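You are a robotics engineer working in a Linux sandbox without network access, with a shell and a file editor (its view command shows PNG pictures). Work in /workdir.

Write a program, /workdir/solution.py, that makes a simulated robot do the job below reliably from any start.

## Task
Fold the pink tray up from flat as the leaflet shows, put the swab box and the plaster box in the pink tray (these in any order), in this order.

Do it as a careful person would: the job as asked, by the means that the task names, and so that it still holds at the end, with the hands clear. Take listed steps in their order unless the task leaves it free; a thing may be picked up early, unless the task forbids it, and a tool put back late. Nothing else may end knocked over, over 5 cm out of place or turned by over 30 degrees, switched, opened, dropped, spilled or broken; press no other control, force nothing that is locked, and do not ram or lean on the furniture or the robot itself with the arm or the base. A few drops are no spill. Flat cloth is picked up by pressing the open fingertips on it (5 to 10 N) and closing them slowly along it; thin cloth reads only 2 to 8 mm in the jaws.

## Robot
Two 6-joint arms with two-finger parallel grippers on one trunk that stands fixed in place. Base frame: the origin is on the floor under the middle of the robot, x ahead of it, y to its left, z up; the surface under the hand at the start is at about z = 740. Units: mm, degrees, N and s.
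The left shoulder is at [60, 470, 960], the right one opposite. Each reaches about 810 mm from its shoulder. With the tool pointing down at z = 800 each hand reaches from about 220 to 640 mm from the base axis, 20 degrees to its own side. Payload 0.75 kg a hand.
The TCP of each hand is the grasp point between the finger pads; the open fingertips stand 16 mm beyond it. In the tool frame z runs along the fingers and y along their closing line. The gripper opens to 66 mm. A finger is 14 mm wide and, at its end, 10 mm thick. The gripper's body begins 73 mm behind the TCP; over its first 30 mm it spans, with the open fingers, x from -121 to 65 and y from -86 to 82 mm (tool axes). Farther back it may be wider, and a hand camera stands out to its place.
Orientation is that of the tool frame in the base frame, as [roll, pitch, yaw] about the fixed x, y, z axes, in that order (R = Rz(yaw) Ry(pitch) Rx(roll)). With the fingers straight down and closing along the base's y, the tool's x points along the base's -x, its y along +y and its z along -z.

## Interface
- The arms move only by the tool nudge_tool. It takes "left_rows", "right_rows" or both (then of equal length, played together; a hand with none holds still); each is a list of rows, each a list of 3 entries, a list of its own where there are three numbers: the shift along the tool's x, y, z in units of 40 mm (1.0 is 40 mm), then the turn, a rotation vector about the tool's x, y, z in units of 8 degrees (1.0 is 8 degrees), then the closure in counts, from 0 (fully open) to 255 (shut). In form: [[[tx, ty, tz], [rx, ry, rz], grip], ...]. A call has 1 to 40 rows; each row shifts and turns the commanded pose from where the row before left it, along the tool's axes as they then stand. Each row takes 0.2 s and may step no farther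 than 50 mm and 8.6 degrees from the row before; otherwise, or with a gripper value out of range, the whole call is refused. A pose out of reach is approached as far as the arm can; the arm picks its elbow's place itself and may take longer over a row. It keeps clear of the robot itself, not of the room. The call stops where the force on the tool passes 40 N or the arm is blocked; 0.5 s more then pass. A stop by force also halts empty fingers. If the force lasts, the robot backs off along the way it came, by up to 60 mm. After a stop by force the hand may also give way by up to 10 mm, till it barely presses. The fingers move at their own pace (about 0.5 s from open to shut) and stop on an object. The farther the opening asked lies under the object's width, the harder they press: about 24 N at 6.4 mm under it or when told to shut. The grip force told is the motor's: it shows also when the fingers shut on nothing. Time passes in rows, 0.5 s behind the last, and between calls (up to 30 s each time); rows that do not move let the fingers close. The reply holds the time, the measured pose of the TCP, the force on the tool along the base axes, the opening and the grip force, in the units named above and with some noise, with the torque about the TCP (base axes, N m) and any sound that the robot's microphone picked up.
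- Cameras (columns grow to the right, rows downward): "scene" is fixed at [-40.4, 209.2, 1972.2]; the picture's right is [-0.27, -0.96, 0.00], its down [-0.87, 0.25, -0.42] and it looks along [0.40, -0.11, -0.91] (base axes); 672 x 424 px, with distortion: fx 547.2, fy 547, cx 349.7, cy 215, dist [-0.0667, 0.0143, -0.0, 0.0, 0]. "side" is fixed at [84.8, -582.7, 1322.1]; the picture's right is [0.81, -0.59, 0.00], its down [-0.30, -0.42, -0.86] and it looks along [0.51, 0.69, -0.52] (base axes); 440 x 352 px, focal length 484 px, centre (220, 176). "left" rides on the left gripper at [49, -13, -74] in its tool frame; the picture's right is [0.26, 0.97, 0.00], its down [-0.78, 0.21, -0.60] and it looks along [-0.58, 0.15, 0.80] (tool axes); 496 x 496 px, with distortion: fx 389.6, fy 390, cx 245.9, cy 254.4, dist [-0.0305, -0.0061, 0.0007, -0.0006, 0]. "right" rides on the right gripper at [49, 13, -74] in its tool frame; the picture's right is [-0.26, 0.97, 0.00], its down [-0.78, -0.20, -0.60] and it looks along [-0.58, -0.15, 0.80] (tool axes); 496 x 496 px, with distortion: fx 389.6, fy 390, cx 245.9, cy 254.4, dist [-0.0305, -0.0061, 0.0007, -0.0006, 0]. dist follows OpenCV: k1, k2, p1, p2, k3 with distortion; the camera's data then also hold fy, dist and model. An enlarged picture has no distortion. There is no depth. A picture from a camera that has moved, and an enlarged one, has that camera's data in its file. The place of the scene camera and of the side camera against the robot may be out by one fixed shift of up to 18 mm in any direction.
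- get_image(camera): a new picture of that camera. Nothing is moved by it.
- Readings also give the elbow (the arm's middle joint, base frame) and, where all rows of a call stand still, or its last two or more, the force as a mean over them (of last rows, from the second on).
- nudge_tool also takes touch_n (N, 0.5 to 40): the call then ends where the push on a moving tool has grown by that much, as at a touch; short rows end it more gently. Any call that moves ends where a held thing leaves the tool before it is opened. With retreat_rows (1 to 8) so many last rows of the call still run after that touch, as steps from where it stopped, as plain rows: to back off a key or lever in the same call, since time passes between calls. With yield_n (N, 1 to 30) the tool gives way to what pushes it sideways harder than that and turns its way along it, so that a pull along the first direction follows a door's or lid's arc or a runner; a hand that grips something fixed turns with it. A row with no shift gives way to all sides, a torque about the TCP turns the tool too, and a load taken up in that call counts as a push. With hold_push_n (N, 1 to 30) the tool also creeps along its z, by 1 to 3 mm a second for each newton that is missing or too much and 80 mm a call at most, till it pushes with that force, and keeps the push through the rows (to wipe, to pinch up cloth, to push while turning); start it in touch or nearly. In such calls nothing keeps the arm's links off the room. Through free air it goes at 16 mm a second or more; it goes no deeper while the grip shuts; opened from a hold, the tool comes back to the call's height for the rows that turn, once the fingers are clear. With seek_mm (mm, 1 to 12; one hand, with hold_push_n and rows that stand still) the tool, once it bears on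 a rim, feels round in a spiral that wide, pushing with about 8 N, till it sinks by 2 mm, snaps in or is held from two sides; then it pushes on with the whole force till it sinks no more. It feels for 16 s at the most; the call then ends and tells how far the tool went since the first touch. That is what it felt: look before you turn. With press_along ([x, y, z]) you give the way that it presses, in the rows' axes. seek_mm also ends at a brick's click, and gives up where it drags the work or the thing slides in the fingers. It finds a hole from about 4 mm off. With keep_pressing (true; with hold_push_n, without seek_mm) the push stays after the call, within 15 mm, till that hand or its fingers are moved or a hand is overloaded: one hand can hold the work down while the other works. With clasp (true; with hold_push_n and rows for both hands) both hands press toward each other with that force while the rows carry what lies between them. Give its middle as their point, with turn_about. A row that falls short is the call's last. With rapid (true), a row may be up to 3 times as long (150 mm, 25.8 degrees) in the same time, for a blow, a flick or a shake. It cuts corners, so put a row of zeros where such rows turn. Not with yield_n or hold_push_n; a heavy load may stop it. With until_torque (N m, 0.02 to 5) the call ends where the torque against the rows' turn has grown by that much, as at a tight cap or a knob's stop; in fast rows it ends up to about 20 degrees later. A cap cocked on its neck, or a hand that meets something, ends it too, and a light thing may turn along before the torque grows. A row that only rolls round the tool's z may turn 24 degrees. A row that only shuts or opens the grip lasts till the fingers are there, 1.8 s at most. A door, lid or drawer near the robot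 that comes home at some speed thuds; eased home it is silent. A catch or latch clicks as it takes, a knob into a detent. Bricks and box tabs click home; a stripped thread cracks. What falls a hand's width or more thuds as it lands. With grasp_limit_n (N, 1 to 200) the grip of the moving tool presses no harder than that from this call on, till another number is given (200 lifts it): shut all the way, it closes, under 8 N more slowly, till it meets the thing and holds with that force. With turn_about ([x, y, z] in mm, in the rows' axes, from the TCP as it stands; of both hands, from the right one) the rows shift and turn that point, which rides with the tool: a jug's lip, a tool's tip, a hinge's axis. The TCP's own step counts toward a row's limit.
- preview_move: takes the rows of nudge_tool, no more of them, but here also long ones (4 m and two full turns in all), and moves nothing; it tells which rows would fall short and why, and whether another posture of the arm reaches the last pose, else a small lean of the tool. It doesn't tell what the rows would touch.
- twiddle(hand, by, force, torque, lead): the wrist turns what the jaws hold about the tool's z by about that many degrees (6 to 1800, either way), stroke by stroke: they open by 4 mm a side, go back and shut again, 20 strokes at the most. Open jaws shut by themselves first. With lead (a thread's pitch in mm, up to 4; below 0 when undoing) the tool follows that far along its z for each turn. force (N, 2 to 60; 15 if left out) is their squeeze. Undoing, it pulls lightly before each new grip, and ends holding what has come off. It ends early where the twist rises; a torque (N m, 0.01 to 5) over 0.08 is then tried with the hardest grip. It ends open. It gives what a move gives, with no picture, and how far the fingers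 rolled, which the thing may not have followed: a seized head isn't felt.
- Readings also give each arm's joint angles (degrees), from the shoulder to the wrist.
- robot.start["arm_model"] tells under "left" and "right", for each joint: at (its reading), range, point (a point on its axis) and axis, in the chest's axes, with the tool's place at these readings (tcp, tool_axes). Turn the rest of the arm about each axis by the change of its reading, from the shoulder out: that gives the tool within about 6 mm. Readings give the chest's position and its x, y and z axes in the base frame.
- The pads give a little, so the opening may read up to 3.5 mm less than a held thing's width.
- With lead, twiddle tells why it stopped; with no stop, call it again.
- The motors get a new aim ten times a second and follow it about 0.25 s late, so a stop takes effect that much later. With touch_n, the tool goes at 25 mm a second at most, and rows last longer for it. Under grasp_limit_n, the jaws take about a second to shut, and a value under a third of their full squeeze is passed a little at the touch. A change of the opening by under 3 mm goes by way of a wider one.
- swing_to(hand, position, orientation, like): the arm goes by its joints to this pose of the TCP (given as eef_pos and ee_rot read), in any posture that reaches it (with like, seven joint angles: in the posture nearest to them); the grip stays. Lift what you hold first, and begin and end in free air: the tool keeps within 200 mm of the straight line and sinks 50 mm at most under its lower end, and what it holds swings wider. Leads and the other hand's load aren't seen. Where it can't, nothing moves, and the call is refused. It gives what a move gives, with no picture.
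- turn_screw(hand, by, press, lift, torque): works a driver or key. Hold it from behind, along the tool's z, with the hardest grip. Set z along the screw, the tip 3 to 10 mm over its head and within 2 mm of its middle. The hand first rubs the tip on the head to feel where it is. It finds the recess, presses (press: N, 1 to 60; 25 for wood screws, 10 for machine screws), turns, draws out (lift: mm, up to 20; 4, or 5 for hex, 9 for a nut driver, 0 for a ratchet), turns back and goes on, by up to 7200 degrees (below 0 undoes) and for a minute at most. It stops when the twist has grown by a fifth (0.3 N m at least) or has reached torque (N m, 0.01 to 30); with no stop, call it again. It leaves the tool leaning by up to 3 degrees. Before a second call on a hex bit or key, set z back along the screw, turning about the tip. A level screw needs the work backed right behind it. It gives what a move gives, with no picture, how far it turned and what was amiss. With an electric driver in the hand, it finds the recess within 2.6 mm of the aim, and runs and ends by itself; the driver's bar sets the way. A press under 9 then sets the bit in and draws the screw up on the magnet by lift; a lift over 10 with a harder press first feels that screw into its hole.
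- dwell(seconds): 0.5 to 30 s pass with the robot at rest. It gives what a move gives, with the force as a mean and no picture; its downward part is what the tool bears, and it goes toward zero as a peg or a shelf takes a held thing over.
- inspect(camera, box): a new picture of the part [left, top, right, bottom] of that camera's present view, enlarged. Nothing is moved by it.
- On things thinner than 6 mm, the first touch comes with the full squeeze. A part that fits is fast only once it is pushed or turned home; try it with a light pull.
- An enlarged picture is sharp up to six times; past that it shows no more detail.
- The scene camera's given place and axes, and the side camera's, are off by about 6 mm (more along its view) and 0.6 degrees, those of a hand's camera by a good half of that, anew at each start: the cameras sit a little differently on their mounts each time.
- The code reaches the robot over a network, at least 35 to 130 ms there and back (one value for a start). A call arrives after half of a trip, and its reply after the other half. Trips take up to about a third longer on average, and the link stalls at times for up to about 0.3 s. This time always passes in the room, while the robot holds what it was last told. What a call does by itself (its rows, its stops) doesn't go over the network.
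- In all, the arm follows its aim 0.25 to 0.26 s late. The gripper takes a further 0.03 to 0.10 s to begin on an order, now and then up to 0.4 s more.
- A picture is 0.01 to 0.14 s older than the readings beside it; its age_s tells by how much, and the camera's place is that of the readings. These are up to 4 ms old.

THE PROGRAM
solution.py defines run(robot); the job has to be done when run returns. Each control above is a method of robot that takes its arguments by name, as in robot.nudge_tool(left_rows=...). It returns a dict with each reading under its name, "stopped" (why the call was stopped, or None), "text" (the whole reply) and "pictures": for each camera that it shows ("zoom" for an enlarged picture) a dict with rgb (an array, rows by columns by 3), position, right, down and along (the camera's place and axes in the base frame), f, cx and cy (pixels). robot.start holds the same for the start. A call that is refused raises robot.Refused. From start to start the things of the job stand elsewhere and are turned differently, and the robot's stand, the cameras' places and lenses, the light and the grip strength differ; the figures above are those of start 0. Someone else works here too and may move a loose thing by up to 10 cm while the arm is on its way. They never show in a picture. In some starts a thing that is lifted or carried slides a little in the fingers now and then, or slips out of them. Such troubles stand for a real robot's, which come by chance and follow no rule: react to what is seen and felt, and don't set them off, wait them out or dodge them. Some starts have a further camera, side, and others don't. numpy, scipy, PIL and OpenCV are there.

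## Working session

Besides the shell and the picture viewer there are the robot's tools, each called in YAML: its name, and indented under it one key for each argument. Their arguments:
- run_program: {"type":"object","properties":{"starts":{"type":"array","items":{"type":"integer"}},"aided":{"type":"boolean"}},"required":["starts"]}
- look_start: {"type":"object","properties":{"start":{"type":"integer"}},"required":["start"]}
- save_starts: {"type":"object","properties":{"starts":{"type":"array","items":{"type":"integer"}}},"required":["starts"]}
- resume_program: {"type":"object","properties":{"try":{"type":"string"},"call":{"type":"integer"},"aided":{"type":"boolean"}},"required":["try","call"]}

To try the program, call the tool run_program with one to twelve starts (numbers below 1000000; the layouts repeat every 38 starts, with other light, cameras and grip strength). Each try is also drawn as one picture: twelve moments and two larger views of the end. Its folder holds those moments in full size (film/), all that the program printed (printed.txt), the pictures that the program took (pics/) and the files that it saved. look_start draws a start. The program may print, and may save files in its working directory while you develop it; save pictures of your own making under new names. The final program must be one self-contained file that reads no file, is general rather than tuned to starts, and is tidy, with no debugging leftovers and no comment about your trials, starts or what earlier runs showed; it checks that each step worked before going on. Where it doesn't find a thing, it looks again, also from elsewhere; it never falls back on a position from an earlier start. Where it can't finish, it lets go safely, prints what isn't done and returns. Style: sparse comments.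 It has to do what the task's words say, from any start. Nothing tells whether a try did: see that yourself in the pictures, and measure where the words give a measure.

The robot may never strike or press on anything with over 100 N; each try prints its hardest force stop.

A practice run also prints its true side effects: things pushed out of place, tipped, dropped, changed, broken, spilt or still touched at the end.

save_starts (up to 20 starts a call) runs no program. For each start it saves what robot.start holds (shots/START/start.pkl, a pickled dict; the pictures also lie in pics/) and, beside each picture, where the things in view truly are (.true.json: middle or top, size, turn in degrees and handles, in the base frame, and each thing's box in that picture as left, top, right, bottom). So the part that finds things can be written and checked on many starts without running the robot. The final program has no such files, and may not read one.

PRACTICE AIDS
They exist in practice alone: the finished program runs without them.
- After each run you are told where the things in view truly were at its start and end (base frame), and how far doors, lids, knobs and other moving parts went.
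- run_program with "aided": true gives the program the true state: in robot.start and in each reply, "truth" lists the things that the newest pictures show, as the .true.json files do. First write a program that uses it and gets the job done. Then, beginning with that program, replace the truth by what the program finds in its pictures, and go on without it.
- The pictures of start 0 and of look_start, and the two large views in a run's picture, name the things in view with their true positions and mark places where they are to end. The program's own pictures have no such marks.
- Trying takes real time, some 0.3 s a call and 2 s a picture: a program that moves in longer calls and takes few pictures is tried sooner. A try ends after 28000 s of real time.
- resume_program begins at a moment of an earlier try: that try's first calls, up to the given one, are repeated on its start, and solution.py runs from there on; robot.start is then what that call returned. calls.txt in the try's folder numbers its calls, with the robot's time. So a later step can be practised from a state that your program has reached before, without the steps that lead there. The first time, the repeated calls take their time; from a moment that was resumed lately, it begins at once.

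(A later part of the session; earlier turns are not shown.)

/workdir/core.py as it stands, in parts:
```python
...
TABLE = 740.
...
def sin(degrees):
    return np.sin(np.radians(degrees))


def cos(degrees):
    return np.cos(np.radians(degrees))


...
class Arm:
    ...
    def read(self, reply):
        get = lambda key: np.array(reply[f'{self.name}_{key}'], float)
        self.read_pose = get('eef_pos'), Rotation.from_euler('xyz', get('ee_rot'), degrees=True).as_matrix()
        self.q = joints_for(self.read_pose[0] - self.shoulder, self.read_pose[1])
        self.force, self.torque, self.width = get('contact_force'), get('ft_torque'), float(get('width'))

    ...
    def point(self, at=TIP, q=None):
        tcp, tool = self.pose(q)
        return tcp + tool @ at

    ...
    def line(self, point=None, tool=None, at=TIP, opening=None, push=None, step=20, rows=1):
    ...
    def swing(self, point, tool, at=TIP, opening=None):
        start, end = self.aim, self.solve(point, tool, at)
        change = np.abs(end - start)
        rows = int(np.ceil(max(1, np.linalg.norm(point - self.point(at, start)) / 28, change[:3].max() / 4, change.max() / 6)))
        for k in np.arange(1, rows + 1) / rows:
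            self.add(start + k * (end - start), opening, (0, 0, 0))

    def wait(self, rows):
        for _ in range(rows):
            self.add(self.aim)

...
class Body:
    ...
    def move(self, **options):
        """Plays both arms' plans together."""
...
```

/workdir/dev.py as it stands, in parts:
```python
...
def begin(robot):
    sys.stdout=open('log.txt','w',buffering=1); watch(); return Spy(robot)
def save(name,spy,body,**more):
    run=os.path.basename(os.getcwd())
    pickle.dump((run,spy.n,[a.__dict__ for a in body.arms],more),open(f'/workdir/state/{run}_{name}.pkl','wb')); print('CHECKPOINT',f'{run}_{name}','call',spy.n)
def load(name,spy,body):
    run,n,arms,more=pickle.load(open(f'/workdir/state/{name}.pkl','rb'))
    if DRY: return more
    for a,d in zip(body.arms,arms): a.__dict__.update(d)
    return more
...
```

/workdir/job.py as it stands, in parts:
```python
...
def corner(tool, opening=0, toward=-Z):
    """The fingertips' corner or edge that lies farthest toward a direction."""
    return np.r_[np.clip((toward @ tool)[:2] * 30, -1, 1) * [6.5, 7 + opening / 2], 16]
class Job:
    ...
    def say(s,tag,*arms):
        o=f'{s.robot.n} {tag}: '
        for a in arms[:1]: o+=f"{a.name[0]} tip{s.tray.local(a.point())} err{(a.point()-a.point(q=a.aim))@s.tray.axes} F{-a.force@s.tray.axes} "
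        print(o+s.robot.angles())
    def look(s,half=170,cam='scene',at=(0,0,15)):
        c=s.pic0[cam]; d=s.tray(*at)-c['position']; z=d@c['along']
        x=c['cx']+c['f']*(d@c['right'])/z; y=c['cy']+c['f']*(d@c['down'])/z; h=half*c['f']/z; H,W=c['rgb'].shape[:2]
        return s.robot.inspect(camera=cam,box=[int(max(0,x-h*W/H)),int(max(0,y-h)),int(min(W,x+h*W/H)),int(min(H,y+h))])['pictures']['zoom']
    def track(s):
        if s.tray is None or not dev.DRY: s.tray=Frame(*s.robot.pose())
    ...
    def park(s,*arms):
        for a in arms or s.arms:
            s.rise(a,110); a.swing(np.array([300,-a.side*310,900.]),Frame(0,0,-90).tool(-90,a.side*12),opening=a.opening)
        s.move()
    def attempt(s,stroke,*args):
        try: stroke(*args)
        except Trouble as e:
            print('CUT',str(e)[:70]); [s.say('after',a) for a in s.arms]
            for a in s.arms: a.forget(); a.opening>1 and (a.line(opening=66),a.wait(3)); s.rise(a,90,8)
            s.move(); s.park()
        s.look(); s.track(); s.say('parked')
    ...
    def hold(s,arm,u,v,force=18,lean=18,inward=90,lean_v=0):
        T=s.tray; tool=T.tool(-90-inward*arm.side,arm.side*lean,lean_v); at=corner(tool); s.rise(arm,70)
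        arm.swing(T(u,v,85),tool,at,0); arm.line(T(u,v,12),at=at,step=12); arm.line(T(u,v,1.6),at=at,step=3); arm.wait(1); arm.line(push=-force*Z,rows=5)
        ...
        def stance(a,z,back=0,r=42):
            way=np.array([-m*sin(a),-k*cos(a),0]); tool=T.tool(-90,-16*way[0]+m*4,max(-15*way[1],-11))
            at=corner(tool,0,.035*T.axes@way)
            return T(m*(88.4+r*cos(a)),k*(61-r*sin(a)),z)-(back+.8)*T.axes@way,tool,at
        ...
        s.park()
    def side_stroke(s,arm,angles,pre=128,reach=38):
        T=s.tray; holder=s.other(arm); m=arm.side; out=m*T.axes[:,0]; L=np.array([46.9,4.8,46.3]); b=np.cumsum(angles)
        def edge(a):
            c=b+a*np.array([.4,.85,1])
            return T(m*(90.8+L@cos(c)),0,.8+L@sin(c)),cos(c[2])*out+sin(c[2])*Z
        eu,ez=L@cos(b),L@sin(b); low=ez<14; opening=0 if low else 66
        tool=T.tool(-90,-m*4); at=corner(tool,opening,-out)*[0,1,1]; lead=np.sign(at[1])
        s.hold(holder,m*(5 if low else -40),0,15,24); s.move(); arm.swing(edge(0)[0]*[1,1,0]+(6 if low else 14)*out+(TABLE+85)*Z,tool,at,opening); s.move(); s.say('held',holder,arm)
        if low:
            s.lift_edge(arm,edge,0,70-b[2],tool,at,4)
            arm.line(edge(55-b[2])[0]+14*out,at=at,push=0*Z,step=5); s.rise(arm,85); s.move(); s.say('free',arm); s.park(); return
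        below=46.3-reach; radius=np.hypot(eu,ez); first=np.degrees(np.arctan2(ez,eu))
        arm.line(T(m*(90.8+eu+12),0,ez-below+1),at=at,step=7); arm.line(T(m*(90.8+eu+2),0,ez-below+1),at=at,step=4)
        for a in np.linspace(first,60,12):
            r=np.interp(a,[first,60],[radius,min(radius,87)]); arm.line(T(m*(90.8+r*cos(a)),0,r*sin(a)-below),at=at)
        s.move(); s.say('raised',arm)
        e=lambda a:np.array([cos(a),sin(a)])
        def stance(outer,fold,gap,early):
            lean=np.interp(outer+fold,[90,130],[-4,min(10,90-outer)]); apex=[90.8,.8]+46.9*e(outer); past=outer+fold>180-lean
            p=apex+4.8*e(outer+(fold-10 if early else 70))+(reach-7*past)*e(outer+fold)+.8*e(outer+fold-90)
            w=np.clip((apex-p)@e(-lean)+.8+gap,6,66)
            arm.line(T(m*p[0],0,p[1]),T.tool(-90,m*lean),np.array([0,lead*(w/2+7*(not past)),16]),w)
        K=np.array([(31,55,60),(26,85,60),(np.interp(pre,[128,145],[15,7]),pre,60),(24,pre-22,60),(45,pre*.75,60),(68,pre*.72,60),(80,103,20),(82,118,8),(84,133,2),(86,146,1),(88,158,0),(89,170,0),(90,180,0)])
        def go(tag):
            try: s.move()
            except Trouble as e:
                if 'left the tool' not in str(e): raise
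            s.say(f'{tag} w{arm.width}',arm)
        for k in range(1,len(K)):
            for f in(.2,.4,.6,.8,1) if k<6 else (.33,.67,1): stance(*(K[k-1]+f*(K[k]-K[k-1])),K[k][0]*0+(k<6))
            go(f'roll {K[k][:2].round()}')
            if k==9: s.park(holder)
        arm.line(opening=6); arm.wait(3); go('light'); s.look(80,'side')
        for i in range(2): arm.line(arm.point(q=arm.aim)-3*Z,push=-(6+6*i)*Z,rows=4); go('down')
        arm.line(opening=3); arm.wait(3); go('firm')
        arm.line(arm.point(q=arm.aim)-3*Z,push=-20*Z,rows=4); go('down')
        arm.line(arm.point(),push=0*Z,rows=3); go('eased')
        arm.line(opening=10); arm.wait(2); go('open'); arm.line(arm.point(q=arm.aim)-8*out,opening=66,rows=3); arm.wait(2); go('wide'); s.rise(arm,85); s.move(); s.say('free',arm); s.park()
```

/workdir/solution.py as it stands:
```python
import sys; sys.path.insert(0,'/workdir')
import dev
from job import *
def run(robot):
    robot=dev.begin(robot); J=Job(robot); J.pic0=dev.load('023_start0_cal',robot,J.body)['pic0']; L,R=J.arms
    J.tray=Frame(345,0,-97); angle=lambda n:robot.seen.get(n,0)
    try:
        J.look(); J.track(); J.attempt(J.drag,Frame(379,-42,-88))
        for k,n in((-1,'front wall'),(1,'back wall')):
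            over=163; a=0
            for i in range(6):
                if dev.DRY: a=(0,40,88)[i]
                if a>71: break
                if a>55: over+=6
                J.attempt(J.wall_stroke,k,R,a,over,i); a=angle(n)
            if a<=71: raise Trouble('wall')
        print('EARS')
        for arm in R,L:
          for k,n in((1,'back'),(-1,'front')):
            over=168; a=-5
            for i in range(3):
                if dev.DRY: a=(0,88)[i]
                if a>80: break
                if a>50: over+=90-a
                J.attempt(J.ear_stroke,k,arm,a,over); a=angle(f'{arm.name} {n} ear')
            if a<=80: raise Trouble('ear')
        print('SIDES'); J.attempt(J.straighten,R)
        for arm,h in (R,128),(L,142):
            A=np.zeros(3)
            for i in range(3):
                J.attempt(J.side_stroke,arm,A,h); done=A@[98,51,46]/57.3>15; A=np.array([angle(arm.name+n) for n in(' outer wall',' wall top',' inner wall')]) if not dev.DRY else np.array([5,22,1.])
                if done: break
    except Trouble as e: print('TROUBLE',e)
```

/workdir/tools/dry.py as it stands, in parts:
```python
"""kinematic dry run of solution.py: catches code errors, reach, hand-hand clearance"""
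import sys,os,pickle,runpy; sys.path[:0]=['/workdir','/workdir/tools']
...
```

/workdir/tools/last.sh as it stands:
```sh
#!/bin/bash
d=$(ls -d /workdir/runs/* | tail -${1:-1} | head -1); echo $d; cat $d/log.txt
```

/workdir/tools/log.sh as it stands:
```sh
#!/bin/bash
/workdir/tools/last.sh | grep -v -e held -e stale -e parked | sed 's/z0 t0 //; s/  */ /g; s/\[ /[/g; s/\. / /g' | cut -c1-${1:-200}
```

```bash
cd /workdir; python - <<'E'
s=open('job.py').read()
s=s.replace("def side_stroke(s,arm,angles,pre=128,reach=38):","def side_stroke(s,arm,angles,K,reach=38):")
a=s.index("        K=np.array([(31,55,60),(26,85,60)"); b=s.index("        def go(tag):")
s=s[:a]+"        K=np.array(K,float)\n"+s[b:]
s=s.replace("""            for f in(.2,.4,.6,.8,1) if k<6 else (.33,.67,1): stance(*(K[k-1]+f*(K[k]-K[k-1])),K[k][0]*0+(k<6))
            go(f'roll {K[k][:2].round()}')
            if k==9: s.park(holder)
        arm.line(opening=6); arm.wait(3); go('light'); s.look(80,'side')
        for i in range(2): arm.line(arm.point(q=arm.aim)-3*Z,push=-(6+6*i)*Z,rows=4); go('down')
        arm.line(opening=3); arm.wait(3); go('firm')
        arm.line(arm.point(q=arm.aim)-3*Z,push=-20*Z,rows=4); go('down')
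""","""            for f in(.25,.5,.75,1): stance(*(K[k-1]+f*(K[k]-K[k-1])))
            go(f'roll {K[k][:2].round()}')
            if K[k][1]==146: s.park(holder)
        arm.line(opening=5); arm.wait(3); go('light'); s.look(80,'side',(m*88,0,25))
        for i in range(2): arm.line(arm.point(q=arm.aim)-2*Z,push=-(8+7*i)*Z,rows=4); go('down')
        arm.line(opening=2.5); arm.wait(3); go('firm')
        for i in range(2): arm.line(arm.point(q=arm.aim)-2*Z,push=-(20+5*i)*Z,rows=4); go('down')
        s.look(80,'side',(m*88,0,25))
""")
s=s.replace("p=apex+4.8*e(outer+(fold-10 if early else 70))","p=apex+4.8*e(outer+early)")
open('job.py','w').write(s)
s=open('solution.py').read()
s=s.replace("""J.attempt(J.straighten,R)
        for arm,h in (R,128),(L,142):""","""J.attempt(J.straighten,R); dev.save('ears',robot,J.body,pic0=J.pic0,tray=J.tray,seen=robot.seen)
        END=[(80,133,1,60),(82,146,0,60),(87,158,0,70),(89,170,0,70),(90,180,0,70)]
        KA=[(31,55,60,45),(55,60,60,55),(68,72,60,60),(75,88,40,60),(78,103,20,60),(78,118,8,60)]+END
        KB=[(31,55,60,45),(36,82,60,70),(42,108,60,95),(56,104,60,90),(70,104,40,80),(78,118,8,60)]+END
        for arm,h in (R,KA),(L,KB):""")
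open('solution.py','w').write(s)
E
python tools/dry.py 0
```

```text
call 72: hands 25 plate 134
call 73: hands 25 plate 114
call 90: hands 24 plate 129
call 91: hands 24 plate 105
dry run ended;
```

resume_program:
  try: "023_start0"
  call: 39
  aided: true

```text
start 0: the program ran to its end; ended at 578 s after 170 calls; force stops 1, the hardest at 47 N; side effects: none; picture: runs/046_start0/film.png
truly, at the start (base frame, mm): pink tray middle [391.0, 92.0, 741.0], turned -112.0 degrees; swab box middle [544.0, 10.0, 758.0], turned 144.0 degrees; pink tray inside top [394.0, 90.0, 742.0], turned -112.0 degrees; plaster box middle [542.0, -135.0, 758.0], turned -24.0 degrees; sale burst middle [479.0, 375.0, 812.0], turned -90.0 degrees; pink tray left inner wall middle [454.0, 245.0, 741.0], turned to 0.0 degrees (shut 90.0, open 0.0); pink tray left wall top middle [444.0, 221.0, 741.0], turned to 0.0 degrees (shut 90.0, open 0.0); pink tray left outer wall middle [434.0, 197.0, 741.0], turned to 0.0 degrees (shut 90.0, open 0.0); pink tray left front ear middle [358.0, 230.0, 741.0], turned to 0.0 degrees (shut 90.0, open 0.0); pink tray left back ear middle [511.0, 166.0, 741.0], turned to 0.0 degrees (shut 90.0, open 0.0); figure two tile middle [286.0, 403.0, 776.0], turned -90.0 degrees; pink tray front wall middle [312.0, 124.0, 741.0], turned to 0.0 degrees (shut 90.0, open 0.0); pink tray right inner wall middle [327.0, -62.0, 741.0], turned to 0.0 degrees (shut 90.0, open 0.0); pink tray back wall middle [469.0, 59.0, 741.0], turned to -0.0 degrees (shut 90.0, open 0.0); pink tray right wall top middle [337.0, -38.0, 741.0], turned to 0.0 degrees (shut 90.0, open 0.0); pink tray right outer wall middle [347.0, -14.0, 741.0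], turned to 0.0 degrees (shut 90.0, open 0.0)
truly, at the end (base frame, mm): pink tray middle [390.0, -106.0, 741.0], turned -87.0 degrees; swab box middle [544.0, 10.0, 758.0], turned 144.0 degrees; pink tray inside top [394.0, -105.0, 742.0], turned -87.0 degrees; plaster box middle [542.0, -135.0, 758.0], turned -24.0 degrees; figure two tile middle [286.0, 403.0, 776.0], turned -90.0 degrees; pink tray right inner wall middle [397.0, -269.0, 754.0], turned to 3.2 degrees (shut 90.0, open 0.0); pink tray right front ear middle [354.0, -197.0, 768.0], turned to 87.2 degrees (shut 90.0, open 0.0); black travel pack middle [431.0, -379.0, 776.0], turned 93.0 degrees; yellow lane ticket middle [287.0, -452.0, 766.0], turned -90.0 degrees; pink tray right wall top middle [396.0, -246.0, 745.0], turned to 14.4 degrees (shut 90.0, open 0.0); sale burst middle [479.0, 375.0, 812.0], turned -90.0 degrees; figure seven tile middle [286.0, 470.0, 776.0], turned -90.0 degrees; pink tray right outer wall middle [395.0, -220.0, 743.0], turned to 3.9 degrees (shut 90.0, open 0.0); pink tray right back ear middle [435.0, -194.0, 769.0], turned to 85.8 degrees (shut 90.0, open 0.0); pink tray front wall middle [324.0, -109.0, 764.0], turned to 77.9 degrees (shut 90.0, open 0.0); black lane ticket middle [287.0, -527.0, 766.0], turned -90.0 degrees
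truly, parts that move: pink tray left inner wall turns from 90 (shut) to 0 (open) degrees: 0 at the start, -0.2 to 14.4 on the way, 1.7 at the end; pink tray left wall top turns from 90 (shut) to 0 (open) degrees: 0 at the start, 0 to 95.2 on the way, 55.7 at the end; pink tray left outer wall turns from 90 (shut) to 0 (open) degrees: 0 at the start, 0 to 87.9 on the way, 54.5 at the end; pink tray left front ear turns from 90 (shut) to 0 (open) degrees: 0 at the start, -24.1 to 162.5 on the way, 85.6 at the end; pink tray left back ear turns from 90 (shut) to 0 (open) degrees: 0 at the start, -11.5 to 162.6 on the way, 86 at the end; pink tray front wall turns from 90 (shut) to 0 (open) degrees: 0 at the start, 0 to 149.7 on the way, 77.9 at the end; pink tray right inner wall turns from 90 (shut) to 0 (open) degrees: 0 at the start, 0 to 17.3 on the way, 3.2 at the end; pink tray back wall turns from 90 (shut) to 0 (open) degrees: -0 at the start, -0 to 144.4 on the way, 75.5 at the end
```

```bash
cd /workdir; tools/log.sh 190 | sed -n '/SIDES/,$p' | grep -v -e holder -e lifting -e straight | sed 's/[LR][BF]E=[0-9]* //g'; grep -c CUT runs/046*/log.txt
```

```text
SIDES
97 free: r tip[47.9 91.6 69.5] err[2.9 0.1 -5.5] F[0.3 1 2.4] [383 -41 -86.8] | BW=76 FW=68 RFE=88
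99 free: r tip[45.6 -90.6 74.6] err[0.6 1 -0.4] F[-0.4 0.4 2.8] [383 -41 -86.7] | BW=76 FW=78 RFE=88
CHECKPOINT 046_start0_ears call 101
104 down: r tip[201.9 -0.3 1.7] err[1.1 -0.3 1.8] F[-8.9 12.2 -15.5] [385 -44 -86.7] | BW=75 FW=78 RFE=88
105 preload: r tip[200.9 0.1 1.9] err[5.1 0.1 1.9] F[-16 11.9 -16 ] [385 -44 -86.7] | BW=75 FW=78 RFE=88
108 lift 70: r tip[159 -0.7 68.3] err[1.5 -0.7 -1.4] F[-3.2 2.1 1.9] [385 -44 -86.6] | BW=75 FW=78 RIW=16 ROW=22 RWT=41
109 free: r tip[185.4 -1.1 81.4] err[0.2 -1 -3.6] F[0 0.2 1.3] [385 -44 -86.7] | BW=75 FW=78 RIW=3 ROW=4 RWT=16
114 raised: r tip[174.4 -2.3 67.8] err[0.1 -2.2 -2.2] F[-2 2.9 -0.9] [387 -48 -86.6] | BW=75 FW=78 RIW=3 ROW=4 RWT=13
115 roll [55 60.] w66.2: r tip[140.8 0.8 74.2] err[0.1 0.8 -1 ] F[1.2 -3.5 0.1] [387 -48 -86.6] | BW=75 FW=78 RIW=3 ROW=4 RWT=13
116 roll [68 72.] w66.2: r tip[116.4 2.5 66.7] err[0.1 2.5 0.6] F[-2.5 3.2 0 ] [387 -48 -86.6] | BW=75 FW=78 RIW=3 ROW=4 RWT=13
117 roll [75 88.] w66.2: r tip[103.1 0.2 52.8] err[0.2 0.2 -1.7] F[-2.7 3.7 -1.1] [387 -48 -86.6] | BW=75 FW=78 RIW=3 ROW=4 RWT=13
118 roll [78 103.] w55.3: r tip[93.3 -0.9 42.5] err[0 -0.9 -2.8] F[-2.7 3.1 -1.9] [387 -48 -86.6] | BW=75 FW=78 RIW=3 ROW=4 RWT=13
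119 roll [78 118.] w41.5: r tip[87.7 -0.7 37.2] err[0.5 -0.7 -1.3] F[-2.6 3.3 -1.2] [387 -48 -86.6] | BW=75 FW=78 RIW=3 ROW=4 RWT=13
120 roll [80 133.] w29.3: r tip[82.2 -1 30.5] err[-1.1 -1 -0.9] F[-2.1 2.4 -1.8] [387 -48 -86.6] | BW=75 FW=78 RIW=3 ROW=4 RWT=13
121 roll [82 146.] w22.6: r tip[85 -2.5 23.5] err[1.4 -2.5 -2.6] F[-1.8 2.6 -1.8] [387 -48 -86.6] | BW=75 FW=78 RIW=3 ROW=4 RWT=13
123 roll [87 158.] w17.7: r tip[84.7 -0.9 20 ] err[0.8 -0.8 -1.2] F[-2.8 3 -1 ] [386 -45 -86.7] | BW=75 FW=78 RIW=3 ROW=4 RWT=14
124 roll [89 170.] w11.6: r tip[87.1 -1.3 17.6] err[0.8 -1.3 -1.4] F[-3.3 4.1 -1.1] [386 -45 -86.7] | BW=75 FW=78 RIW=3 ROW=4 RWT=14
125 roll [90 180.] w6.8: r tip[90 -1.7 16.5] err[1.4 -1.7 -1.8] F[-3.1 4.5 -1.1] [386 -45 -86.7] | BW=75 FW=78 RIW=3 ROW=4 RWT=14
126 light w5.8: r tip[89.7 -1.5 16.5] err[1 -1.5 -1.9] F[-0.7 0.7 -0.9] [386 -45 -86.7] | BW=75 FW=78 RIW=3 ROW=4 RWT=14
128 down w5.8: r tip[90.2 -2.5 10.8] err[1.5 -2.4 -5.5] F[0.8 -1.1 -1.4] [386 -45 -86.7] | BW=75 FW=78 RIW=3 ROW=4 RWT=14
129 down w5.8: r tip[93.1 -6.1 3.7] err[4.4 -6 -10.7] F[0.3 -1.3 -5.8] [385 -45 -86.5] | BW=75 FW=78 RIW=3 ROW=2 RWT=14
130 firm w2.9: r tip[93.3 -6.4 3.6] err[4.5 -6.3 -10.8] F[1.3 -2.3 -5.5] [386 -46 -87.] | BW=75 FW=78 RIW=3 ROW=2 RWT=14
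131 down w2.9: r tip[93.2 -6.5 3.3] err[4.4 -6.3 -9 ] F[0.4 -1.4 -14.4] [386 -46 -87.] | BW=75 FW=78 RIW=3 ROW=2 RWT=14
132 down w2.9: r tip[92.9 -6.1 3.2] err[4.1 -5.9 -7.1] F[-0 -0.7 -21.7] [386 -46 -86.8] | BW=75 FW=78 RIW=3 ROW=1 RWT=14
134 eased w2.9: r tip[93.1 -6.2 3.7] err[0.1 -0 0.4] F[-0.8 0 -9.8] [386 -46 -86.9] | BW=75 FW=78 RIW=3 RWT=14
135 open w9.5: r tip[92.8 -6 3.8] err[-0.3 0.2 0.5] F[-0.7 -1 -6.1] [386 -45 -86.9] | BW=75 FW=78 RIW=3 RWT=14
136 wide w66.1: r tip[86 -6.4 3.9] err[1 -0.2 0.6] F[-4.3 2.9 -3 ] [387 -40 -87.4] | BW=75 FW=78 RIW=3 RWT=14
137 free: r tip[86.4 -8.2 82 ] err[1.3 -1.9 -3 ] F[-1.1 1 3.2] [387 -40 -87.5] | BW=75 FW=78 RIW=3 ROW=4 RWT=14
142 down: l tip[-203.3 2.6 1.9] err[-2.5 2.6 1.9] F[11.3 10.1 -12.8] [387 -40 -87.5] | BW=75 FW=78 RIW=3 ROW=4 RWT=14
143 preload: l tip[-200.4 2.8 1.6] err[-4.6 2.8 1.6] F[12.7 5.5 -11.7] [387 -40 -87.5] | BW=75 FW=78 RIW=3 ROW=4 RWT=14
146 lift 70: l tip[-160.7 -0.5 65.1] err[-3.3 -0.5 -4.5] F[6 3.8 -1.4] [387 -40 -87.5] | BW=75 FW=78 LIW=14 LOW=21 LWT=36 RIW=3 ROW=4 RWT=14
147 free: l tip[-186.2 -1.9 78.8] err[-1.1 -1.9 -6.2] F[-0.3 1.1 2.3] [387 -40 -87.5] | BW=75 FW=78 LOW=4 LWT=14 RIW=3 ROW=4 RWT=14
152 raised: l tip[-175.6 -0.9 66.1] err[-1.4 -0.9 -3.6] F[4.5 3.7 -1.4] [386 -40 -87.5] | BW=75 FW=77 LIW=13 LOW=29 LWT=50 RIW=3 ROW=4 RWT=14
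153 roll [36 82.] w65.8: l tip[-150.1 -0.2 59.8] err[-0.1 -0.2 -3.1] F[-3.6 -2.7 0.3] [386 -40 -87.5] | BW=75 FW=77 LIW=12 LOW=38 LWT=74 RIW=3 ROW=4 RWT=14
154 roll [42 108.] w65.8: l tip[-130 0.9 48.4] err[-1.1 0.9 0.2] F[4.5 3.8 -1.7] [386 -40 -87.6] | BW=75 FW=77 LIW=11 LOW=48 LWT=95 RIW=3 ROW=4 RWT=14
155 roll [56 104.] w65.8: l tip[-119 1 48.] err[-2.1 1 -1.1] F[4.8 2 -1.4] [386 -40 -87.5] | BW=76 FW=78 LIW=9 LOW=60 LWT=95 RIW=3 ROW=4 RWT=14
156 roll [70 104.] w65.8: l tip[-106.1 1.1 45.3] err[-1.7 1.1 -0.2] F[6.2 2.6 -2.3] [386 -40 -87.5] | BW=81 FW=82 LIW=8 LOW=75 LWT=94 RIW=3 ROW=4 RWT=14
157 roll [78 118.] w40.9: l tip[-86.7 1.1 43.3] err[0.5 1.1 4.7] F[6.8 3.9 -8.4] [386 -40 -87.5] | BW=92 FW=91 LIW=9 LOW=84 LWT=94 RIW=3 ROW=4 RWT=14
158 roll [80 133.] w33.1: l tip[-77.6 2.8 43.3] err[5.6 2.8 12 ] F[7.7 5 -15 ] [386 -40 -87.5] | BW=92 FW=91 LIW=7 LOW=86 LWT=93 RIW=3 ROW=2 RWT=14
159 roll [82 146.] w32.7: l tip[-77.4 2.8 43.5] err[6.2 2.8 17.4] F[10.6 7.5 -18.8] [386 -40 -87.5] | BW=92 FW=91 LIW=8 LOW=87 LWT=93 RIW=3 ROW=2 RWT=14
161 roll [87 158.] w32.3: l tip[-75.7 4.1 44.3] err[8.1 4.1 23 ] F[11.6 7.8 -22.2] [387 -41 -87.8] | BW=92 FW=91 LIW=9 LOW=87 LWT=92 ROW=2
162 roll [89 170.] w32.3: l tip[-75.5 4 44.8] err[10.6 4 25.8] F[9 7.1 -22.6] [387 -41 -87.9] | BW=92 FW=91 LIW=10 LOW=88 LWT=91 ROW=2
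163 roll [90 180.] w32.3: l tip[-75.5 4 45 ] err[13 4 26.7] F[4.3 4.9 -22.1] [387 -41 -87.9] | BW=92 FW=91 LIW=10 LOW=88 LWT=91 ROW=2
164 light w32.3: l tip[-75.5 4 45 ] err[13 4 26.7] F[2.7 3.3 -22.7] [387 -41 -87.9] | BW=92 FW=91 LIW=10 LOW=88 LWT=90 ROW=2
166 down w32.2: l tip[-75.4 4.3 44.9] err[13 4.3 28.6] F[0.5 0.7 -40.1] [387 -42 -87.9] | BW=92 FW=91 LIW=10 LOW=88 LWT=90 ROW=2
TEXT 167 stops so far: 1, the hardest at 47 N / stopped in row 4 (left hand): the force on the tool passed its limit at 47 N (the readings are from after the stop); the commanded pose is now
CUT a move was cut short (stopped in row 4 (left hand): the force on the t
167 after: l tip[-75.2 4.8 44.7] err[0 0 0.] F[1.2 0.2 -5.7] [388 -48 -87.9] | BW=92 FW=91 LIW=10 LOW=88 LWT=90 ROW=2
167 after: r tip[266.3 -99.2 160.2] err[0 0 0.] F[-0.4 1.9 0.9] [388 -48 -87.9] | BW=92 FW=91 LIW=10 LOW=88 LWT=90 ROW=2
1
```

```bash
cd /workdir
cp solution.py full_aided.py
python - <<'E'
s=open('job.py').read()
s=s.replace("""low=ez<14; opening=0 if low else 66
        tool=T.tool(-90,-m*4); at=corner(tool,opening,-out)*[0,1,1]; lead=np.sign(at[1])
        s.hold(holder,m*(5 if low else -40),0,15,24); s.move(); arm.swing(edge(0)[0]*[1,1,0]+(6 if low else 14)*out+(TABLE+85)*Z,tool,at,opening)""","""low=ez<14
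        tool=T.tool(-90,m*(-4 if low else 20)); at=corner(tool,0,-out)*[0,1,1]; lead=np.sign(at[1])
        s.hold(holder,m*(5 if low else -40),0,15,24); s.move(); arm.swing(edge(0)[0]*[1,1,0]+(6 if low else 14)*out+(TABLE+85)*Z,tool,at,0)""")
a=s.index("        below=46.3-reach;"); b=s.index("        e=lambda a:np.array([cos(a),sin(a)])")
s=s[:a]+"""        radius=np.hypot(eu,ez); first=np.degrees(np.arctan2(ez,eu)); below=max(ez-13,9)
        arm.line(T(m*(90.8+eu+14),0,below),at=at,step=7); arm.line(T(m*(90.8+eu-7),0,below),at=at,step=4); s.move(); s.say('under',arm)
        for f in np.linspace(0,1,12)[1:]:
            a=first+4+f*(56-first); r=radius+f*(min(radius,87)-radius); lean=20-f*22; w=66*np.clip(f*1.5-.5,0,1); over=15-7*f
            arm.line(T(m*(90.8+r*cos(a)-over*sin(lean)),0,r*sin(a)-over*cos(lean)),T.tool(-90,m*lean),np.array([0,lead*(w/2+7),16]),w)
            if len(arm.plan)>5: s.move(); s.say('raising',arm)
        s.move(); s.say('raised',arm)
"""+s[b:]
open('job.py','w').write(s)
open('solution.py','w').write('''import sys; sys.path.insert(0,'/workdir')
import dev
from job import *
def run(robot):
    robot=dev.begin(robot); J=Job(robot); C=dev.load('046_start0_ears',robot,J.body); J.pic0=C['pic0']; J.tray=C['tray']; robot.seen.update(C['seen']); L,R=J.arms
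    angle=lambda n:robot.seen.get(n,0)
    try:
        J.look(); J.track(); print('SIDES'); J.say('start',L); J.say('start',R)
        END=[(80,133,1,60),(82,146,0,60),(87,158,0,70),(89,170,0,70),(90,180,0,70)]
        KA=[(31,55,60,45),(55,60,60,55),(70,68,60,60),(80,84,40,60),(80,103,20,60),(80,118,8,60)]+END
        for arm,h in (R,KA),(L,KA):
            A=np.zeros(3)
            for i in range(3):
                J.attempt(J.side_stroke,arm,A,h); done=A@[98,51,46]/57.3>15; A=np.array([angle(arm.name+n) for n in(' outer wall',' wall top',' inner wall')]) if not dev.DRY else np.array([5,22,1.])
                if done: break
    except Trouble as e: print('TROUBLE',e)
''')
E
python tools/dry.py 0
```

```text
dry run ended;
```

resume_program:
  try: "046_start0"
  call: 101
  aided: true

```text
start 0: the program ran to its end; ended at 432 s after 85 calls; force stops 2, the hardest at 40 N; side effects: none; picture: runs/047_start0/film.png
truly, at the start (base frame, mm): pink tray middle [391.0, 92.0, 741.0], turned -112.0 degrees; swab box middle [544.0, 10.0, 758.0], turned 144.0 degrees; pink tray inside top [394.0, 90.0, 742.0], turned -112.0 degrees; plaster box middle [542.0, -135.0, 758.0], turned -24.0 degrees; sale burst middle [479.0, 375.0, 812.0], turned -90.0 degrees; pink tray left inner wall middle [454.0, 245.0, 741.0], turned to 0.0 degrees (shut 90.0, open 0.0); pink tray left wall top middle [444.0, 221.0, 741.0], turned to 0.0 degrees (shut 90.0, open 0.0); pink tray left outer wall middle [434.0, 197.0, 741.0], turned to 0.0 degrees (shut 90.0, open 0.0); pink tray left front ear middle [358.0, 230.0, 741.0], turned to 0.0 degrees (shut 90.0, open 0.0); pink tray left back ear middle [511.0, 166.0, 741.0], turned to 0.0 degrees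 (shut 90.0, open 0.0); figure two tile middle [286.0, 403.0, 776.0], turned -90.0 degrees; pink tray front wall middle [312.0, 124.0, 741.0], turned to 0.0 degrees (shut 90.0, open 0.0); pink tray right inner wall middle [327.0, -62.0, 741.0], turned to 0.0 degrees (shut 90.0, open 0.0); pink tray back wall middle [469.0, 59.0, 741.0], turned to -0.0 degrees (shut 90.0, open 0.0); pink tray right wall top middle [337.0, -38.0, 741.0], turned to 0.0 degrees (shut 90.0, open 0.0); pink tray right outer wall middle [347.0, -14.0, 741.0], turned to 0.0 degrees (shut 90.0, open 0.0)
truly, at the end (base frame, mm): pink tray middle [379.0, -21.0, 741.0], turned -92.0 degrees; swab box middle [544.0, 10.0, 758.0], turned 144.0 degrees; pink tray inside top [383.0, -21.0, 742.0], turned -92.0 degrees; plaster box middle [542.0, -135.0, 758.0], turned -24.0 degrees; figure two tile middle [286.0, 403.0, 776.0], turned -90.0 degrees; black travel pack middle [427.0, -370.0, 776.0], turned 94.0 degrees; yellow lane ticket middle [287.0, -452.0, 766.0], turned -90.0 degrees; sale burst middle [479.0, 375.0, 812.0], turned -90.0 degrees; figure seven tile middle [286.0, 470.0, 776.0], turned -90.0 degrees; pink tray right wall top middle [374.0, -143.0, 776.0], turned to 97.6 degrees (shut 90.0, open 0.0); pink tray right inner wall middle [375.0, -122.0, 791.0], turned to 1.4 degrees (shut 90.0, open 0.0); pink tray right front ear middle [291.0, -133.0, 742.0], turned to 1.2 degrees (shut 90.0, open 0.0); yellow travel pack middle [422.0, -485.0, 776.0], turned -85.0 degrees; pink tray right outer wall middle [375.0, -128.0, 758.0], turned to 45.2 degrees (shut 90.0, open 0.0); black lane ticket middle [287.0, -527.0, 766.0], turned -90.0 degrees; pink tray left wall top middle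 [383.0, 100.0, 777.0], turned to 97.5 degrees (shut 90.0, open 0.0)
truly, parts that move: pink tray left inner wall turns from 90 (shut) to 0 (open) degrees: 0 at the start, -0.5 to 14.8 on the way, 0.9 at the end; pink tray left wall top turns from 90 (shut) to 0 (open) degrees: 0 at the start, 0 to 160.7 on the way, 97.5 at the end; pink tray left outer wall turns from 90 (shut) to 0 (open) degrees: 0 at the start, -0.1 to 89.4 on the way, 46.6 at the end; pink tray left front ear turns from 90 (shut) to 0 (open) degrees: 0 at the start, 0 to 1.4 on the way, 1 at the end; pink tray left back ear turns from 90 (shut) to 0 (open) degrees: 0 at the start, 0 to 1.2 on the way, 1 at the end; pink tray front wall turns from 90 (shut) to 0 (open) degrees: 0 at the start, 0 to 0.4 on the way, 0.4 at the end; pink tray right inner wall turns from 90 (shut) to 0 (open) degrees: 0 at the start, -7.3 to 13.9 on the way, 1.4 at the end; pink tray back wall turns from 90 (shut) to 0 (open) degrees: -0 at the start, -0 to 0.5 on the way, 0.4 at the end
```

```bash
cd /workdir; tools/log.sh 190 | sed -n '/SIDES/,$p' | grep -v -e holder -e lifting -e straight | sed 's/[LR][BF]E=[0-9]* //g'; sed -n 95,104p runs/046*/calls.txt
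```

```text
SIDES
1 start: l tip[-323.9 -83.8 162.8] err[0.2 -0.8 2.8] F[-1.8 -2.8 0.5] [366 -18 -93.] | 
1 start: r tip[294.1 -52.8 163.7] err[-1 -2.1 3.7] F[1.9 -3 1.4] [366 -18 -93.] | 
TEXT 2 stops so far: 2, the hardest at 40 N / stopped in row 3 (left hand): the force on the tool passed its limit at 40 N (the readings are from after the stop); the commanded pose is now t
CUT a move was cut short (stopped in row 3 (left hand): the force on the t
2 after: l tip[-38.7 -17.1 5.9] err[0 0 0.] F[1.5 0.3 -5.9] [373 -16 -92.] | 
2 after: r tip[98.8 32.5 30.3] err[0 0 0.] F[-0.3 2.1 -0.4] [373 -16 -92.] | 
8 down: r tip[201.1 0.4 1.7] err[0.3 0.5 1.7] F[-8.8 8 -12.1] [374 -18 -92.3] | 
9 preload: r tip[199 0.8 2 ] err[3.2 0.8 2 ] F[-14 6.9 -13.2] [374 -18 -92.2] | 
12 lift 69: r tip[159.1 -0.2 69.4] err[1.5 -0.2 0.9] F[-4.3 1.4 0.8] [373 -18 -92.3] | RIW=12 ROW=24 RWT=39
13 free: r tip[186.4 -1.1 82.2] err[1.2 -1.1 -2.8] F[-0 0.7 2.9] [373 -18 -92.2] | ROW=6 RWT=16
18 under: r tip[187.8 -1.1 6.4] err[3.3 -1.1 -2 ] F[-7.3 3.6 -2.9] [372 -18 -92.2] | RIW=4 RWT=23
19 raising: r tip[176.4 -0.6 43.4] err[0.7 -0.6 -3.1] F[-2.5 -0.7 1.8] [372 -18 -92.3] | RIW=10 ROW=19 RWT=39
20 raised: r tip[177.8 -0.5 66.5] err[3.2 -0.5 -2.3] F[-3.3 3.1 0 ] [372 -18 -92.3] | RIW=9 ROW=39 RWT=39
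21 roll [55 60.] w65.5: r tip[142.6 0.5 73.4] err[2 0.5 -1.8] F[1 -1.3 -1 ] [372 -18 -92.3] | RIW=9 ROW=65 RWT=41
22 roll [70 68.] w65.6: r tip[116.9 0.3 67.9] err[1.5 0.3 0.3] F[-3.5 1.2 -2.2] [372 -18 -92.3] | RIW=8 ROW=86 RWT=40
23 roll [80 84.] w65.6: r tip[95.2 0.7 55.4] err[-3.1 0.7 1.1] F[-2.8 3.4 -2.6] [372 -18 -92.3] | RIW=10 ROW=102 RWT=46
24 roll [80 103.] w55.6: r tip[89.7 1.5 45.5] err[-1.8 1.5 1.1] F[-3 1.7 -3.6] [372 -18 -92.3] | RIW=12 ROW=101 RWT=68
25 roll [80 118.] w41.3: r tip[84.7 1.6 37.8] err[-1 1.6 0.1] F[-3.6 2.1 -3.5] [372 -18 -92.3] | RIW=10 ROW=100 RWT=95
26 roll [80 133.] w29.5: r tip[83.2 -0.4 31.1] err[-0.1 -0.4 -0.2] F[-3.3 2.3 -2.7] [372 -18 -92.3] | RIW=8 ROW=88 RWT=118
27 roll [82 146.] w22.7: r tip[85.5 -1.9 24.2] err[1.9 -1.8 -1.9] F[-4.3 3.5 -2.3] [372 -18 -92.2] | RIW=9 ROW=83 RWT=135
29 roll [87 158.] w21.4: r tip[85.3 -1.4 20.4] err[1.5 -1.4 -0.9] F[-4.1 2.3 -1.8] [372 -15 -92.] | RIW=6 ROW=84 RWT=146
30 roll [89 170.] w16.5: r tip[85.5 -1 20.4] err[-0.7 -0.9 1.4] F[-5.1 2.7 -4.7] [373 -15 -92.3] | RIW=-1 ROW=85 RWT=156
31 roll [90 180.] w17.2: r tip[85.5 -0.6 21.6] err[-3.1 -0.6 3.2] F[-4.9 3.9 -6.8] [373 -15 -91.9] z1 t0 | RIW=-7 ROW=86 RWT=161
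32 light w17.2: r tip[85.4 -0.4 21.6] err[-3.2 -0.4 3.2] F[-3.6 2.6 -5.9] [373 -15 -91.9] z1 t0 | RIW=-7 ROW=86 RWT=162
34 down w17.2: r tip[85.2 0.3 19.8] err[-3.5 0.3 3.4] F[2.5 -0.4 -16.8] [373 -15 -91.6] | RIW=-7 ROW=86 RWT=162
35 down w17.0: r tip[85 0.4 19.5] err[-3.7 0.5 5.2] F[0.2 1.2 -24.5] [373 -15 -91.6] | RIW=-7 ROW=86 RWT=162
36 firm w17.0: r tip[85 0.3 19.5] err[-3.7 0.4 5.2] F[0.2 0.6 -21.9] [373 -15 -91.6] | RIW=-7 ROW=86 RWT=162
37 down w17.0: r tip[84.9 0.4 19.3] err[-3.9 0.5 7 ] F[-2.2 1.5 -31.4] [373 -15 -91.6] | RIW=-7 ROW=86 RWT=162
38 down w17.0: r tip[84.8 0.5 19.2] err[-4 0.6 8.9] F[-1.7 3 -34.5] [373 -15 -91.4] | RIW=-7 ROW=86 RWT=162
40 eased w16.8: r tip[84.2 1.3 23.3] err[-0.7 0.8 4.1] F[-2.7 1.7 -1.5] [374 -14 -91.4] z2 t1 | LOW=1 RIW=-7 ROW=86 RWT=162
41 open w16.7: r tip[83.3 1.6 24.3] err[-1.6 1.2 5.1] F[-2.6 1.4 -2.1] [375 -14 -91.7] z2 t1 | LOW=2 RIW=-7 ROW=86 RWT=162
42 wide w66.0: r tip[80.1 -1 14.8] err[3.2 -1.4 -4.4] F[-4.5 2.8 -0.1] [375 -9 -91.9] | RIW=1 ROW=54 RWT=98
43 free: r tip[80.3 -2.6 78.5] err[3.3 -3 -6.5] F[-0.7 -0.2 2.8] [375 -9 -91.9] | RIW=1 ROW=53 RWT=98
48 down: l tip[-201 1 1.5] err[-0.3 1 1.5] F[8.3 8.6 -10.6] [377 -6 -91.8] | RIW=1 ROW=53 RWT=98
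49 preload: l tip[-199.3 1.4 1.6] err[-3.5 1.4 1.6] F[14.6 6.7 -10.7] [377 -6 -91.8] | RIW=1 ROW=53 RWT=98
52 lift 70: l tip[-159.5 -0.4 66.3] err[-2.1 -0.4 -3.3] F[4 3.5 -1.1] [377 -6 -91.8] | LIW=14 LOW=22 LWT=42 RIW=1 ROW=53 RWT=98
53 free: l tip[-186.9 -2.8 78.8] err[-1.9 -2.9 -6.2] F[0.9 0.9 2.3] [377 -6 -91.7] | LOW=4 LWT=18 RIW=1 ROW=53 RWT=98
58 under: l tip[-186.8 -1.6 6.3] err[-2.4 -1.7 -1.3] F[4.8 4.5 -1.5] [376 -6 -91.5] | LIW=2 LOW=1 LWT=22 RIW=2 ROW=46 RWT=114
59 raising: l tip[-178.3 -1.4 42.2] err[-2.5 -1.4 -4.1] F[1.5 0.5 2.4] [376 -7 -91.6] | LIW=8 LOW=18 LWT=35 RIW=2 ROW=46 RWT=114
60 raised: l tip[-176.3 -0.8 66.3] err[-1.8 -0.8 -2.4] F[4.8 4.7 -0.9] [376 -7 -91.6] | LIW=10 LOW=35 LWT=43 RIW=2 ROW=46 RWT=114
61 roll [55 60.] w65.9: l tip[-141.8 -0.3 72.4] err[-1.2 -0.3 -2.8] F[-1.4 -1.5 -0.7] [376 -7 -91.5] | LIW=11 LOW=58 LWT=49 RIW=2 ROW=46 RWT=114
62 roll [70 68.] w65.6: l tip[-116.2 0.4 67.8] err[-0.8 0.4 0.2] F[3.4 3.2 -1 ] [376 -7 -91.6] | LIW=10 LOW=79 LWT=48 RIW=2 ROW=46 RWT=114
63 roll [80 84.] w65.7: l tip[-97.9 1.1 54.8] err[0.4 1.1 0.4] F[2 2.6 -1.6] [376 -7 -91.6] | LIW=11 LOW=89 LWT=62 RIW=2 ROW=46 RWT=114
64 roll [80 103.] w55.1: l tip[-91.3 1 43.5] err[0.2 1 -1 ] F[4.3 2.2 -2.1] [376 -7 -91.6] | LIW=11 LOW=88 LWT=86 RIW=2 ROW=46 RWT=114
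65 roll [80 118.] w40.1: l tip[-85.1 1.1 37.3] err[0.4 1.1 -0.4] F[4 3.9 -1.7] [376 -7 -91.6] | LIW=10 LOW=89 LWT=102 RIW=2 ROW=46 RWT=114
66 roll [80 133.] w29.8: l tip[-82.1 0.6 30.5] err[1 0.6 -0.8] F[3.9 3.5 -2.3] [376 -7 -91.6] | LIW=8 LOW=82 LWT=121 RIW=2 ROW=46 RWT=114
67 roll [82 146.] w21.5: l tip[-85.3 -2 25.4] err[-1.7 -2 -0.7] F[4.6 3.8 -1.5] [376 -7 -91.6] | LIW=8 LOW=80 LWT=137 RIW=2 ROW=46 RWT=114
69 roll [87 158.] w16.7: l tip[-86 -2.1 21.5] err[-2.2 -2.1 0.2] F[4.6 4.2 -2.8] [376 -11 -91.6] | LIW=8 LOW=80 LWT=152 RIW=2 ROW=45 RWT=98
70 roll [89 170.] w17.0: l tip[-85.2 -0.9 21.3] err[1 -0.9 2.2] F[5.5 3.3 -5.2] [377 -12 -92.1] z1 t0 | LOW=78 LWT=160 RIW=2 ROW=45 RWT=98
71 roll [90 180.] w17.6: l tip[-85.3 -1 20.9] err[3.2 -1 2.5] F[3.9 3.4 -7 ] [377 -12 -91.9] | LOW=78 LWT=161 RIW=2 ROW=45 RWT=98
72 light w17.6: l tip[-85.3 -0.9 20.8] err[3.1 -0.9 2.4] F[3.8 3 -5.5] [377 -12 -92.] | LOW=78 LWT=161 RIW=2 ROW=45 RWT=98
74 down w17.8: l tip[-85.8 -0.6 20.1] err[2.6 -0.6 3.7] F[1.5 -0.3 -18.5] [377 -12 -92.] | LOW=78 LWT=161 RIW=2 ROW=45 RWT=98
75 down w17.3: l tip[-85.8 -0.4 20.1] err[2.6 -0.4 5.7] F[3.2 1 -25.6] [377 -12 -92.] | LOW=78 LWT=161 RIW=2 ROW=45 RWT=98
76 firm w17.3: l tip[-85.8 -0.5 20.1] err[2.6 -0.5 5.7] F[2.9 0.6 -25 ] [377 -12 -92.] | LOW=78 LWT=161 RIW=2 ROW=45 RWT=98
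77 down w17.2: l tip[-85.7 -0.3 20.1] err[2.7 -0.3 7.7] F[5.4 4.3 -33.7] [377 -12 -92.] | LOW=78 LWT=161 RIW=2 ROW=45 RWT=98
78 down w18.0: l tip[-85.6 -0.1 19.8] err[2.7 -0.2 9.4] F[4.4 4 -37.7] [377 -12 -92.] | LOW=78 LWT=161 RIW=1 ROW=45 RWT=98
80 eased w16.9: l tip[-83.5 0.6 26.1] err[2 0.7 6.3] F[3.1 3 -2.4] [378 -13 -92.4] z3 t2 | LOW=78 LWT=161 RIW=1 ROW=45 RWT=98
81 open w16.6: l tip[-82 1.1 26.4] err[3.5 1.2 6.6] F[-0.1 -0.1 -3.2] [378 -15 -92.1] z3 t2 | LOW=78 LWT=161 RIW=1 ROW=45 RWT=98
82 wide w65.6: l tip[-79.9 -1.9 14.8] err[-2.4 -1.8 -5 ] F[5.3 4.1 -0.9] [379 -21 -92.1] | LOW=47 LWT=98 RIW=1 ROW=45 RWT=98
83 free: l tip[-80.1 -2.6 76 ] err[-2.7 -2.5 -9 ] F[1.6 0.4 3 ] [379 -21 -92.1] | LOW=47 LWT=98 RIW=1 ROW=45 RWT=98
95 219.9 s nudge_tool
96 227.1 s nudge_tool
97 227.1 s inspect
98 234.7 s nudge_tool
99 241.3 s nudge_tool
100 244.7 s nudge_tool
101 248.1 s nudge_tool
102 251.4 s nudge_tool
103 254.6 s nudge_tool
104 258.2 s nudge_tool
```

```bash
cd /workdir; wc -l runs/046*/calls.txt runs/047*/calls.txt runs/023*/calls.txt; grep -n -v nudge runs/046*/calls.txt | head -40 | tr '\n' ';'; echo; grep -n -v nudge runs/047*/calls.txt | head -40 | tr '\n' ';'; echo; grep parked runs/046*/log.txt | cut -c1-40 | tr '\n' ';'; head -5 runs/047*/printed.txt
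```

```text
 209 runs/046_start0/calls.txt
 186 runs/047_start0/calls.txt
  63 runs/023_start0/calls.txt
 458 total
2:2 4.2 s inspect;8:8 20.7 s inspect;10:10 24.3 s get_image;12:12 26.8 s get_image;14:14 28.6 s get_image;16:16 30.9 s get_image;18:18 33.0 s get_image;20:20 35.0 s get_image;22:22 37.1 s get_image;25:25 46.9 s get_image;27:27 49.5 s get_image;29:29 51.4 s get_image;31:31 53.4 s get_image;33:33 55.7 s get_image;35:35 58.1 s get_image;37:37 60.0 s get_image;39:39 66.5 s inspect;40:40 66.6 s inspect;59:59 92.2 s inspect;69:69 127.7 s inspect;78:78 161.4 s inspect;88:88 194.0 s inspect;97:97 227.1 s inspect;106:106 265.3 s inspect;115:115 301.4 s inspect;124:124 340.4 s inspect;133:133 375.5 s inspect;140:140 410.2 s inspect;150:150 442.7 s inspect;166:166 482.3 s inspect;172:172 489.7 s inspect;178:178 499.6 s inspect;188:188 530.9 s inspect;204:204 568.5 s inspect;209:209 578.4 s inspect;
2:2 4.2 s inspect;8:8 20.7 s inspect;10:10 24.3 s get_image;12:12 26.8 s get_image;14:14 28.6 s get_image;16:16 30.9 s get_image;18:18 33.0 s get_image;20:20 35.0 s get_image;22:22 37.1 s get_image;25:25 46.9 s get_image;27:27 49.5 s get_image;29:29 51.4 s get_image;31:31 53.4 s get_image;33:33 55.7 s get_image;35:35 58.1 s get_image;37:37 60.0 s get_image;39:39 66.5 s inspect;40:40 66.6 s inspect;59:59 92.3 s inspect;69:69 127.7 s inspect;78:78 161.3 s inspect;88:88 193.9 s inspect;97:97 227.1 s inspect;102:102 248.1 s inspect;106:106 256.9 s inspect;116:116 288.2 s inspect;134:134 327.2 s inspect;140:140 334.1 s inspect;146:146 343.9 s inspect;156:156 375.7 s inspect;174:174 415.2 s inspect;180:180 422.1 s inspect;186:186 432.4 s inspect;
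20 parked: [377.  -31.  -90.4] z0 t0 | R;30 parked: [378.  -33.  -89.1] z0 t0 | R;39 parked: [377.  -32.  -88.8] z0 t0 | R;49 parked: [377.  -32.  -89.2] z0 t0 | R;58 parked: [377.  -32.  -89.7] z0 t0 | R;67 parked: [378.  -32.  -89.7] z0 t0 | R;76 parked: [380.  -35.  -89.9] z0 t0 | R;85 parked: [378.  -37.  -89.6] z0 t0 | R;94 parked: [382.  -39.  -86.8] z0 t0 | R;101 parked: [383.  -41.  -86.7] z0 t0 | ;111 parked: [385.  -44.  -86.7] z0 t0 | ;139 parked: [387.  -40.  -87.5] z0 t0 | ;149 parked: [385.  -41.  -87.4] z0 t0 | ;170 parked: [ 390.  -106.   -87.5] z0 t0;
```

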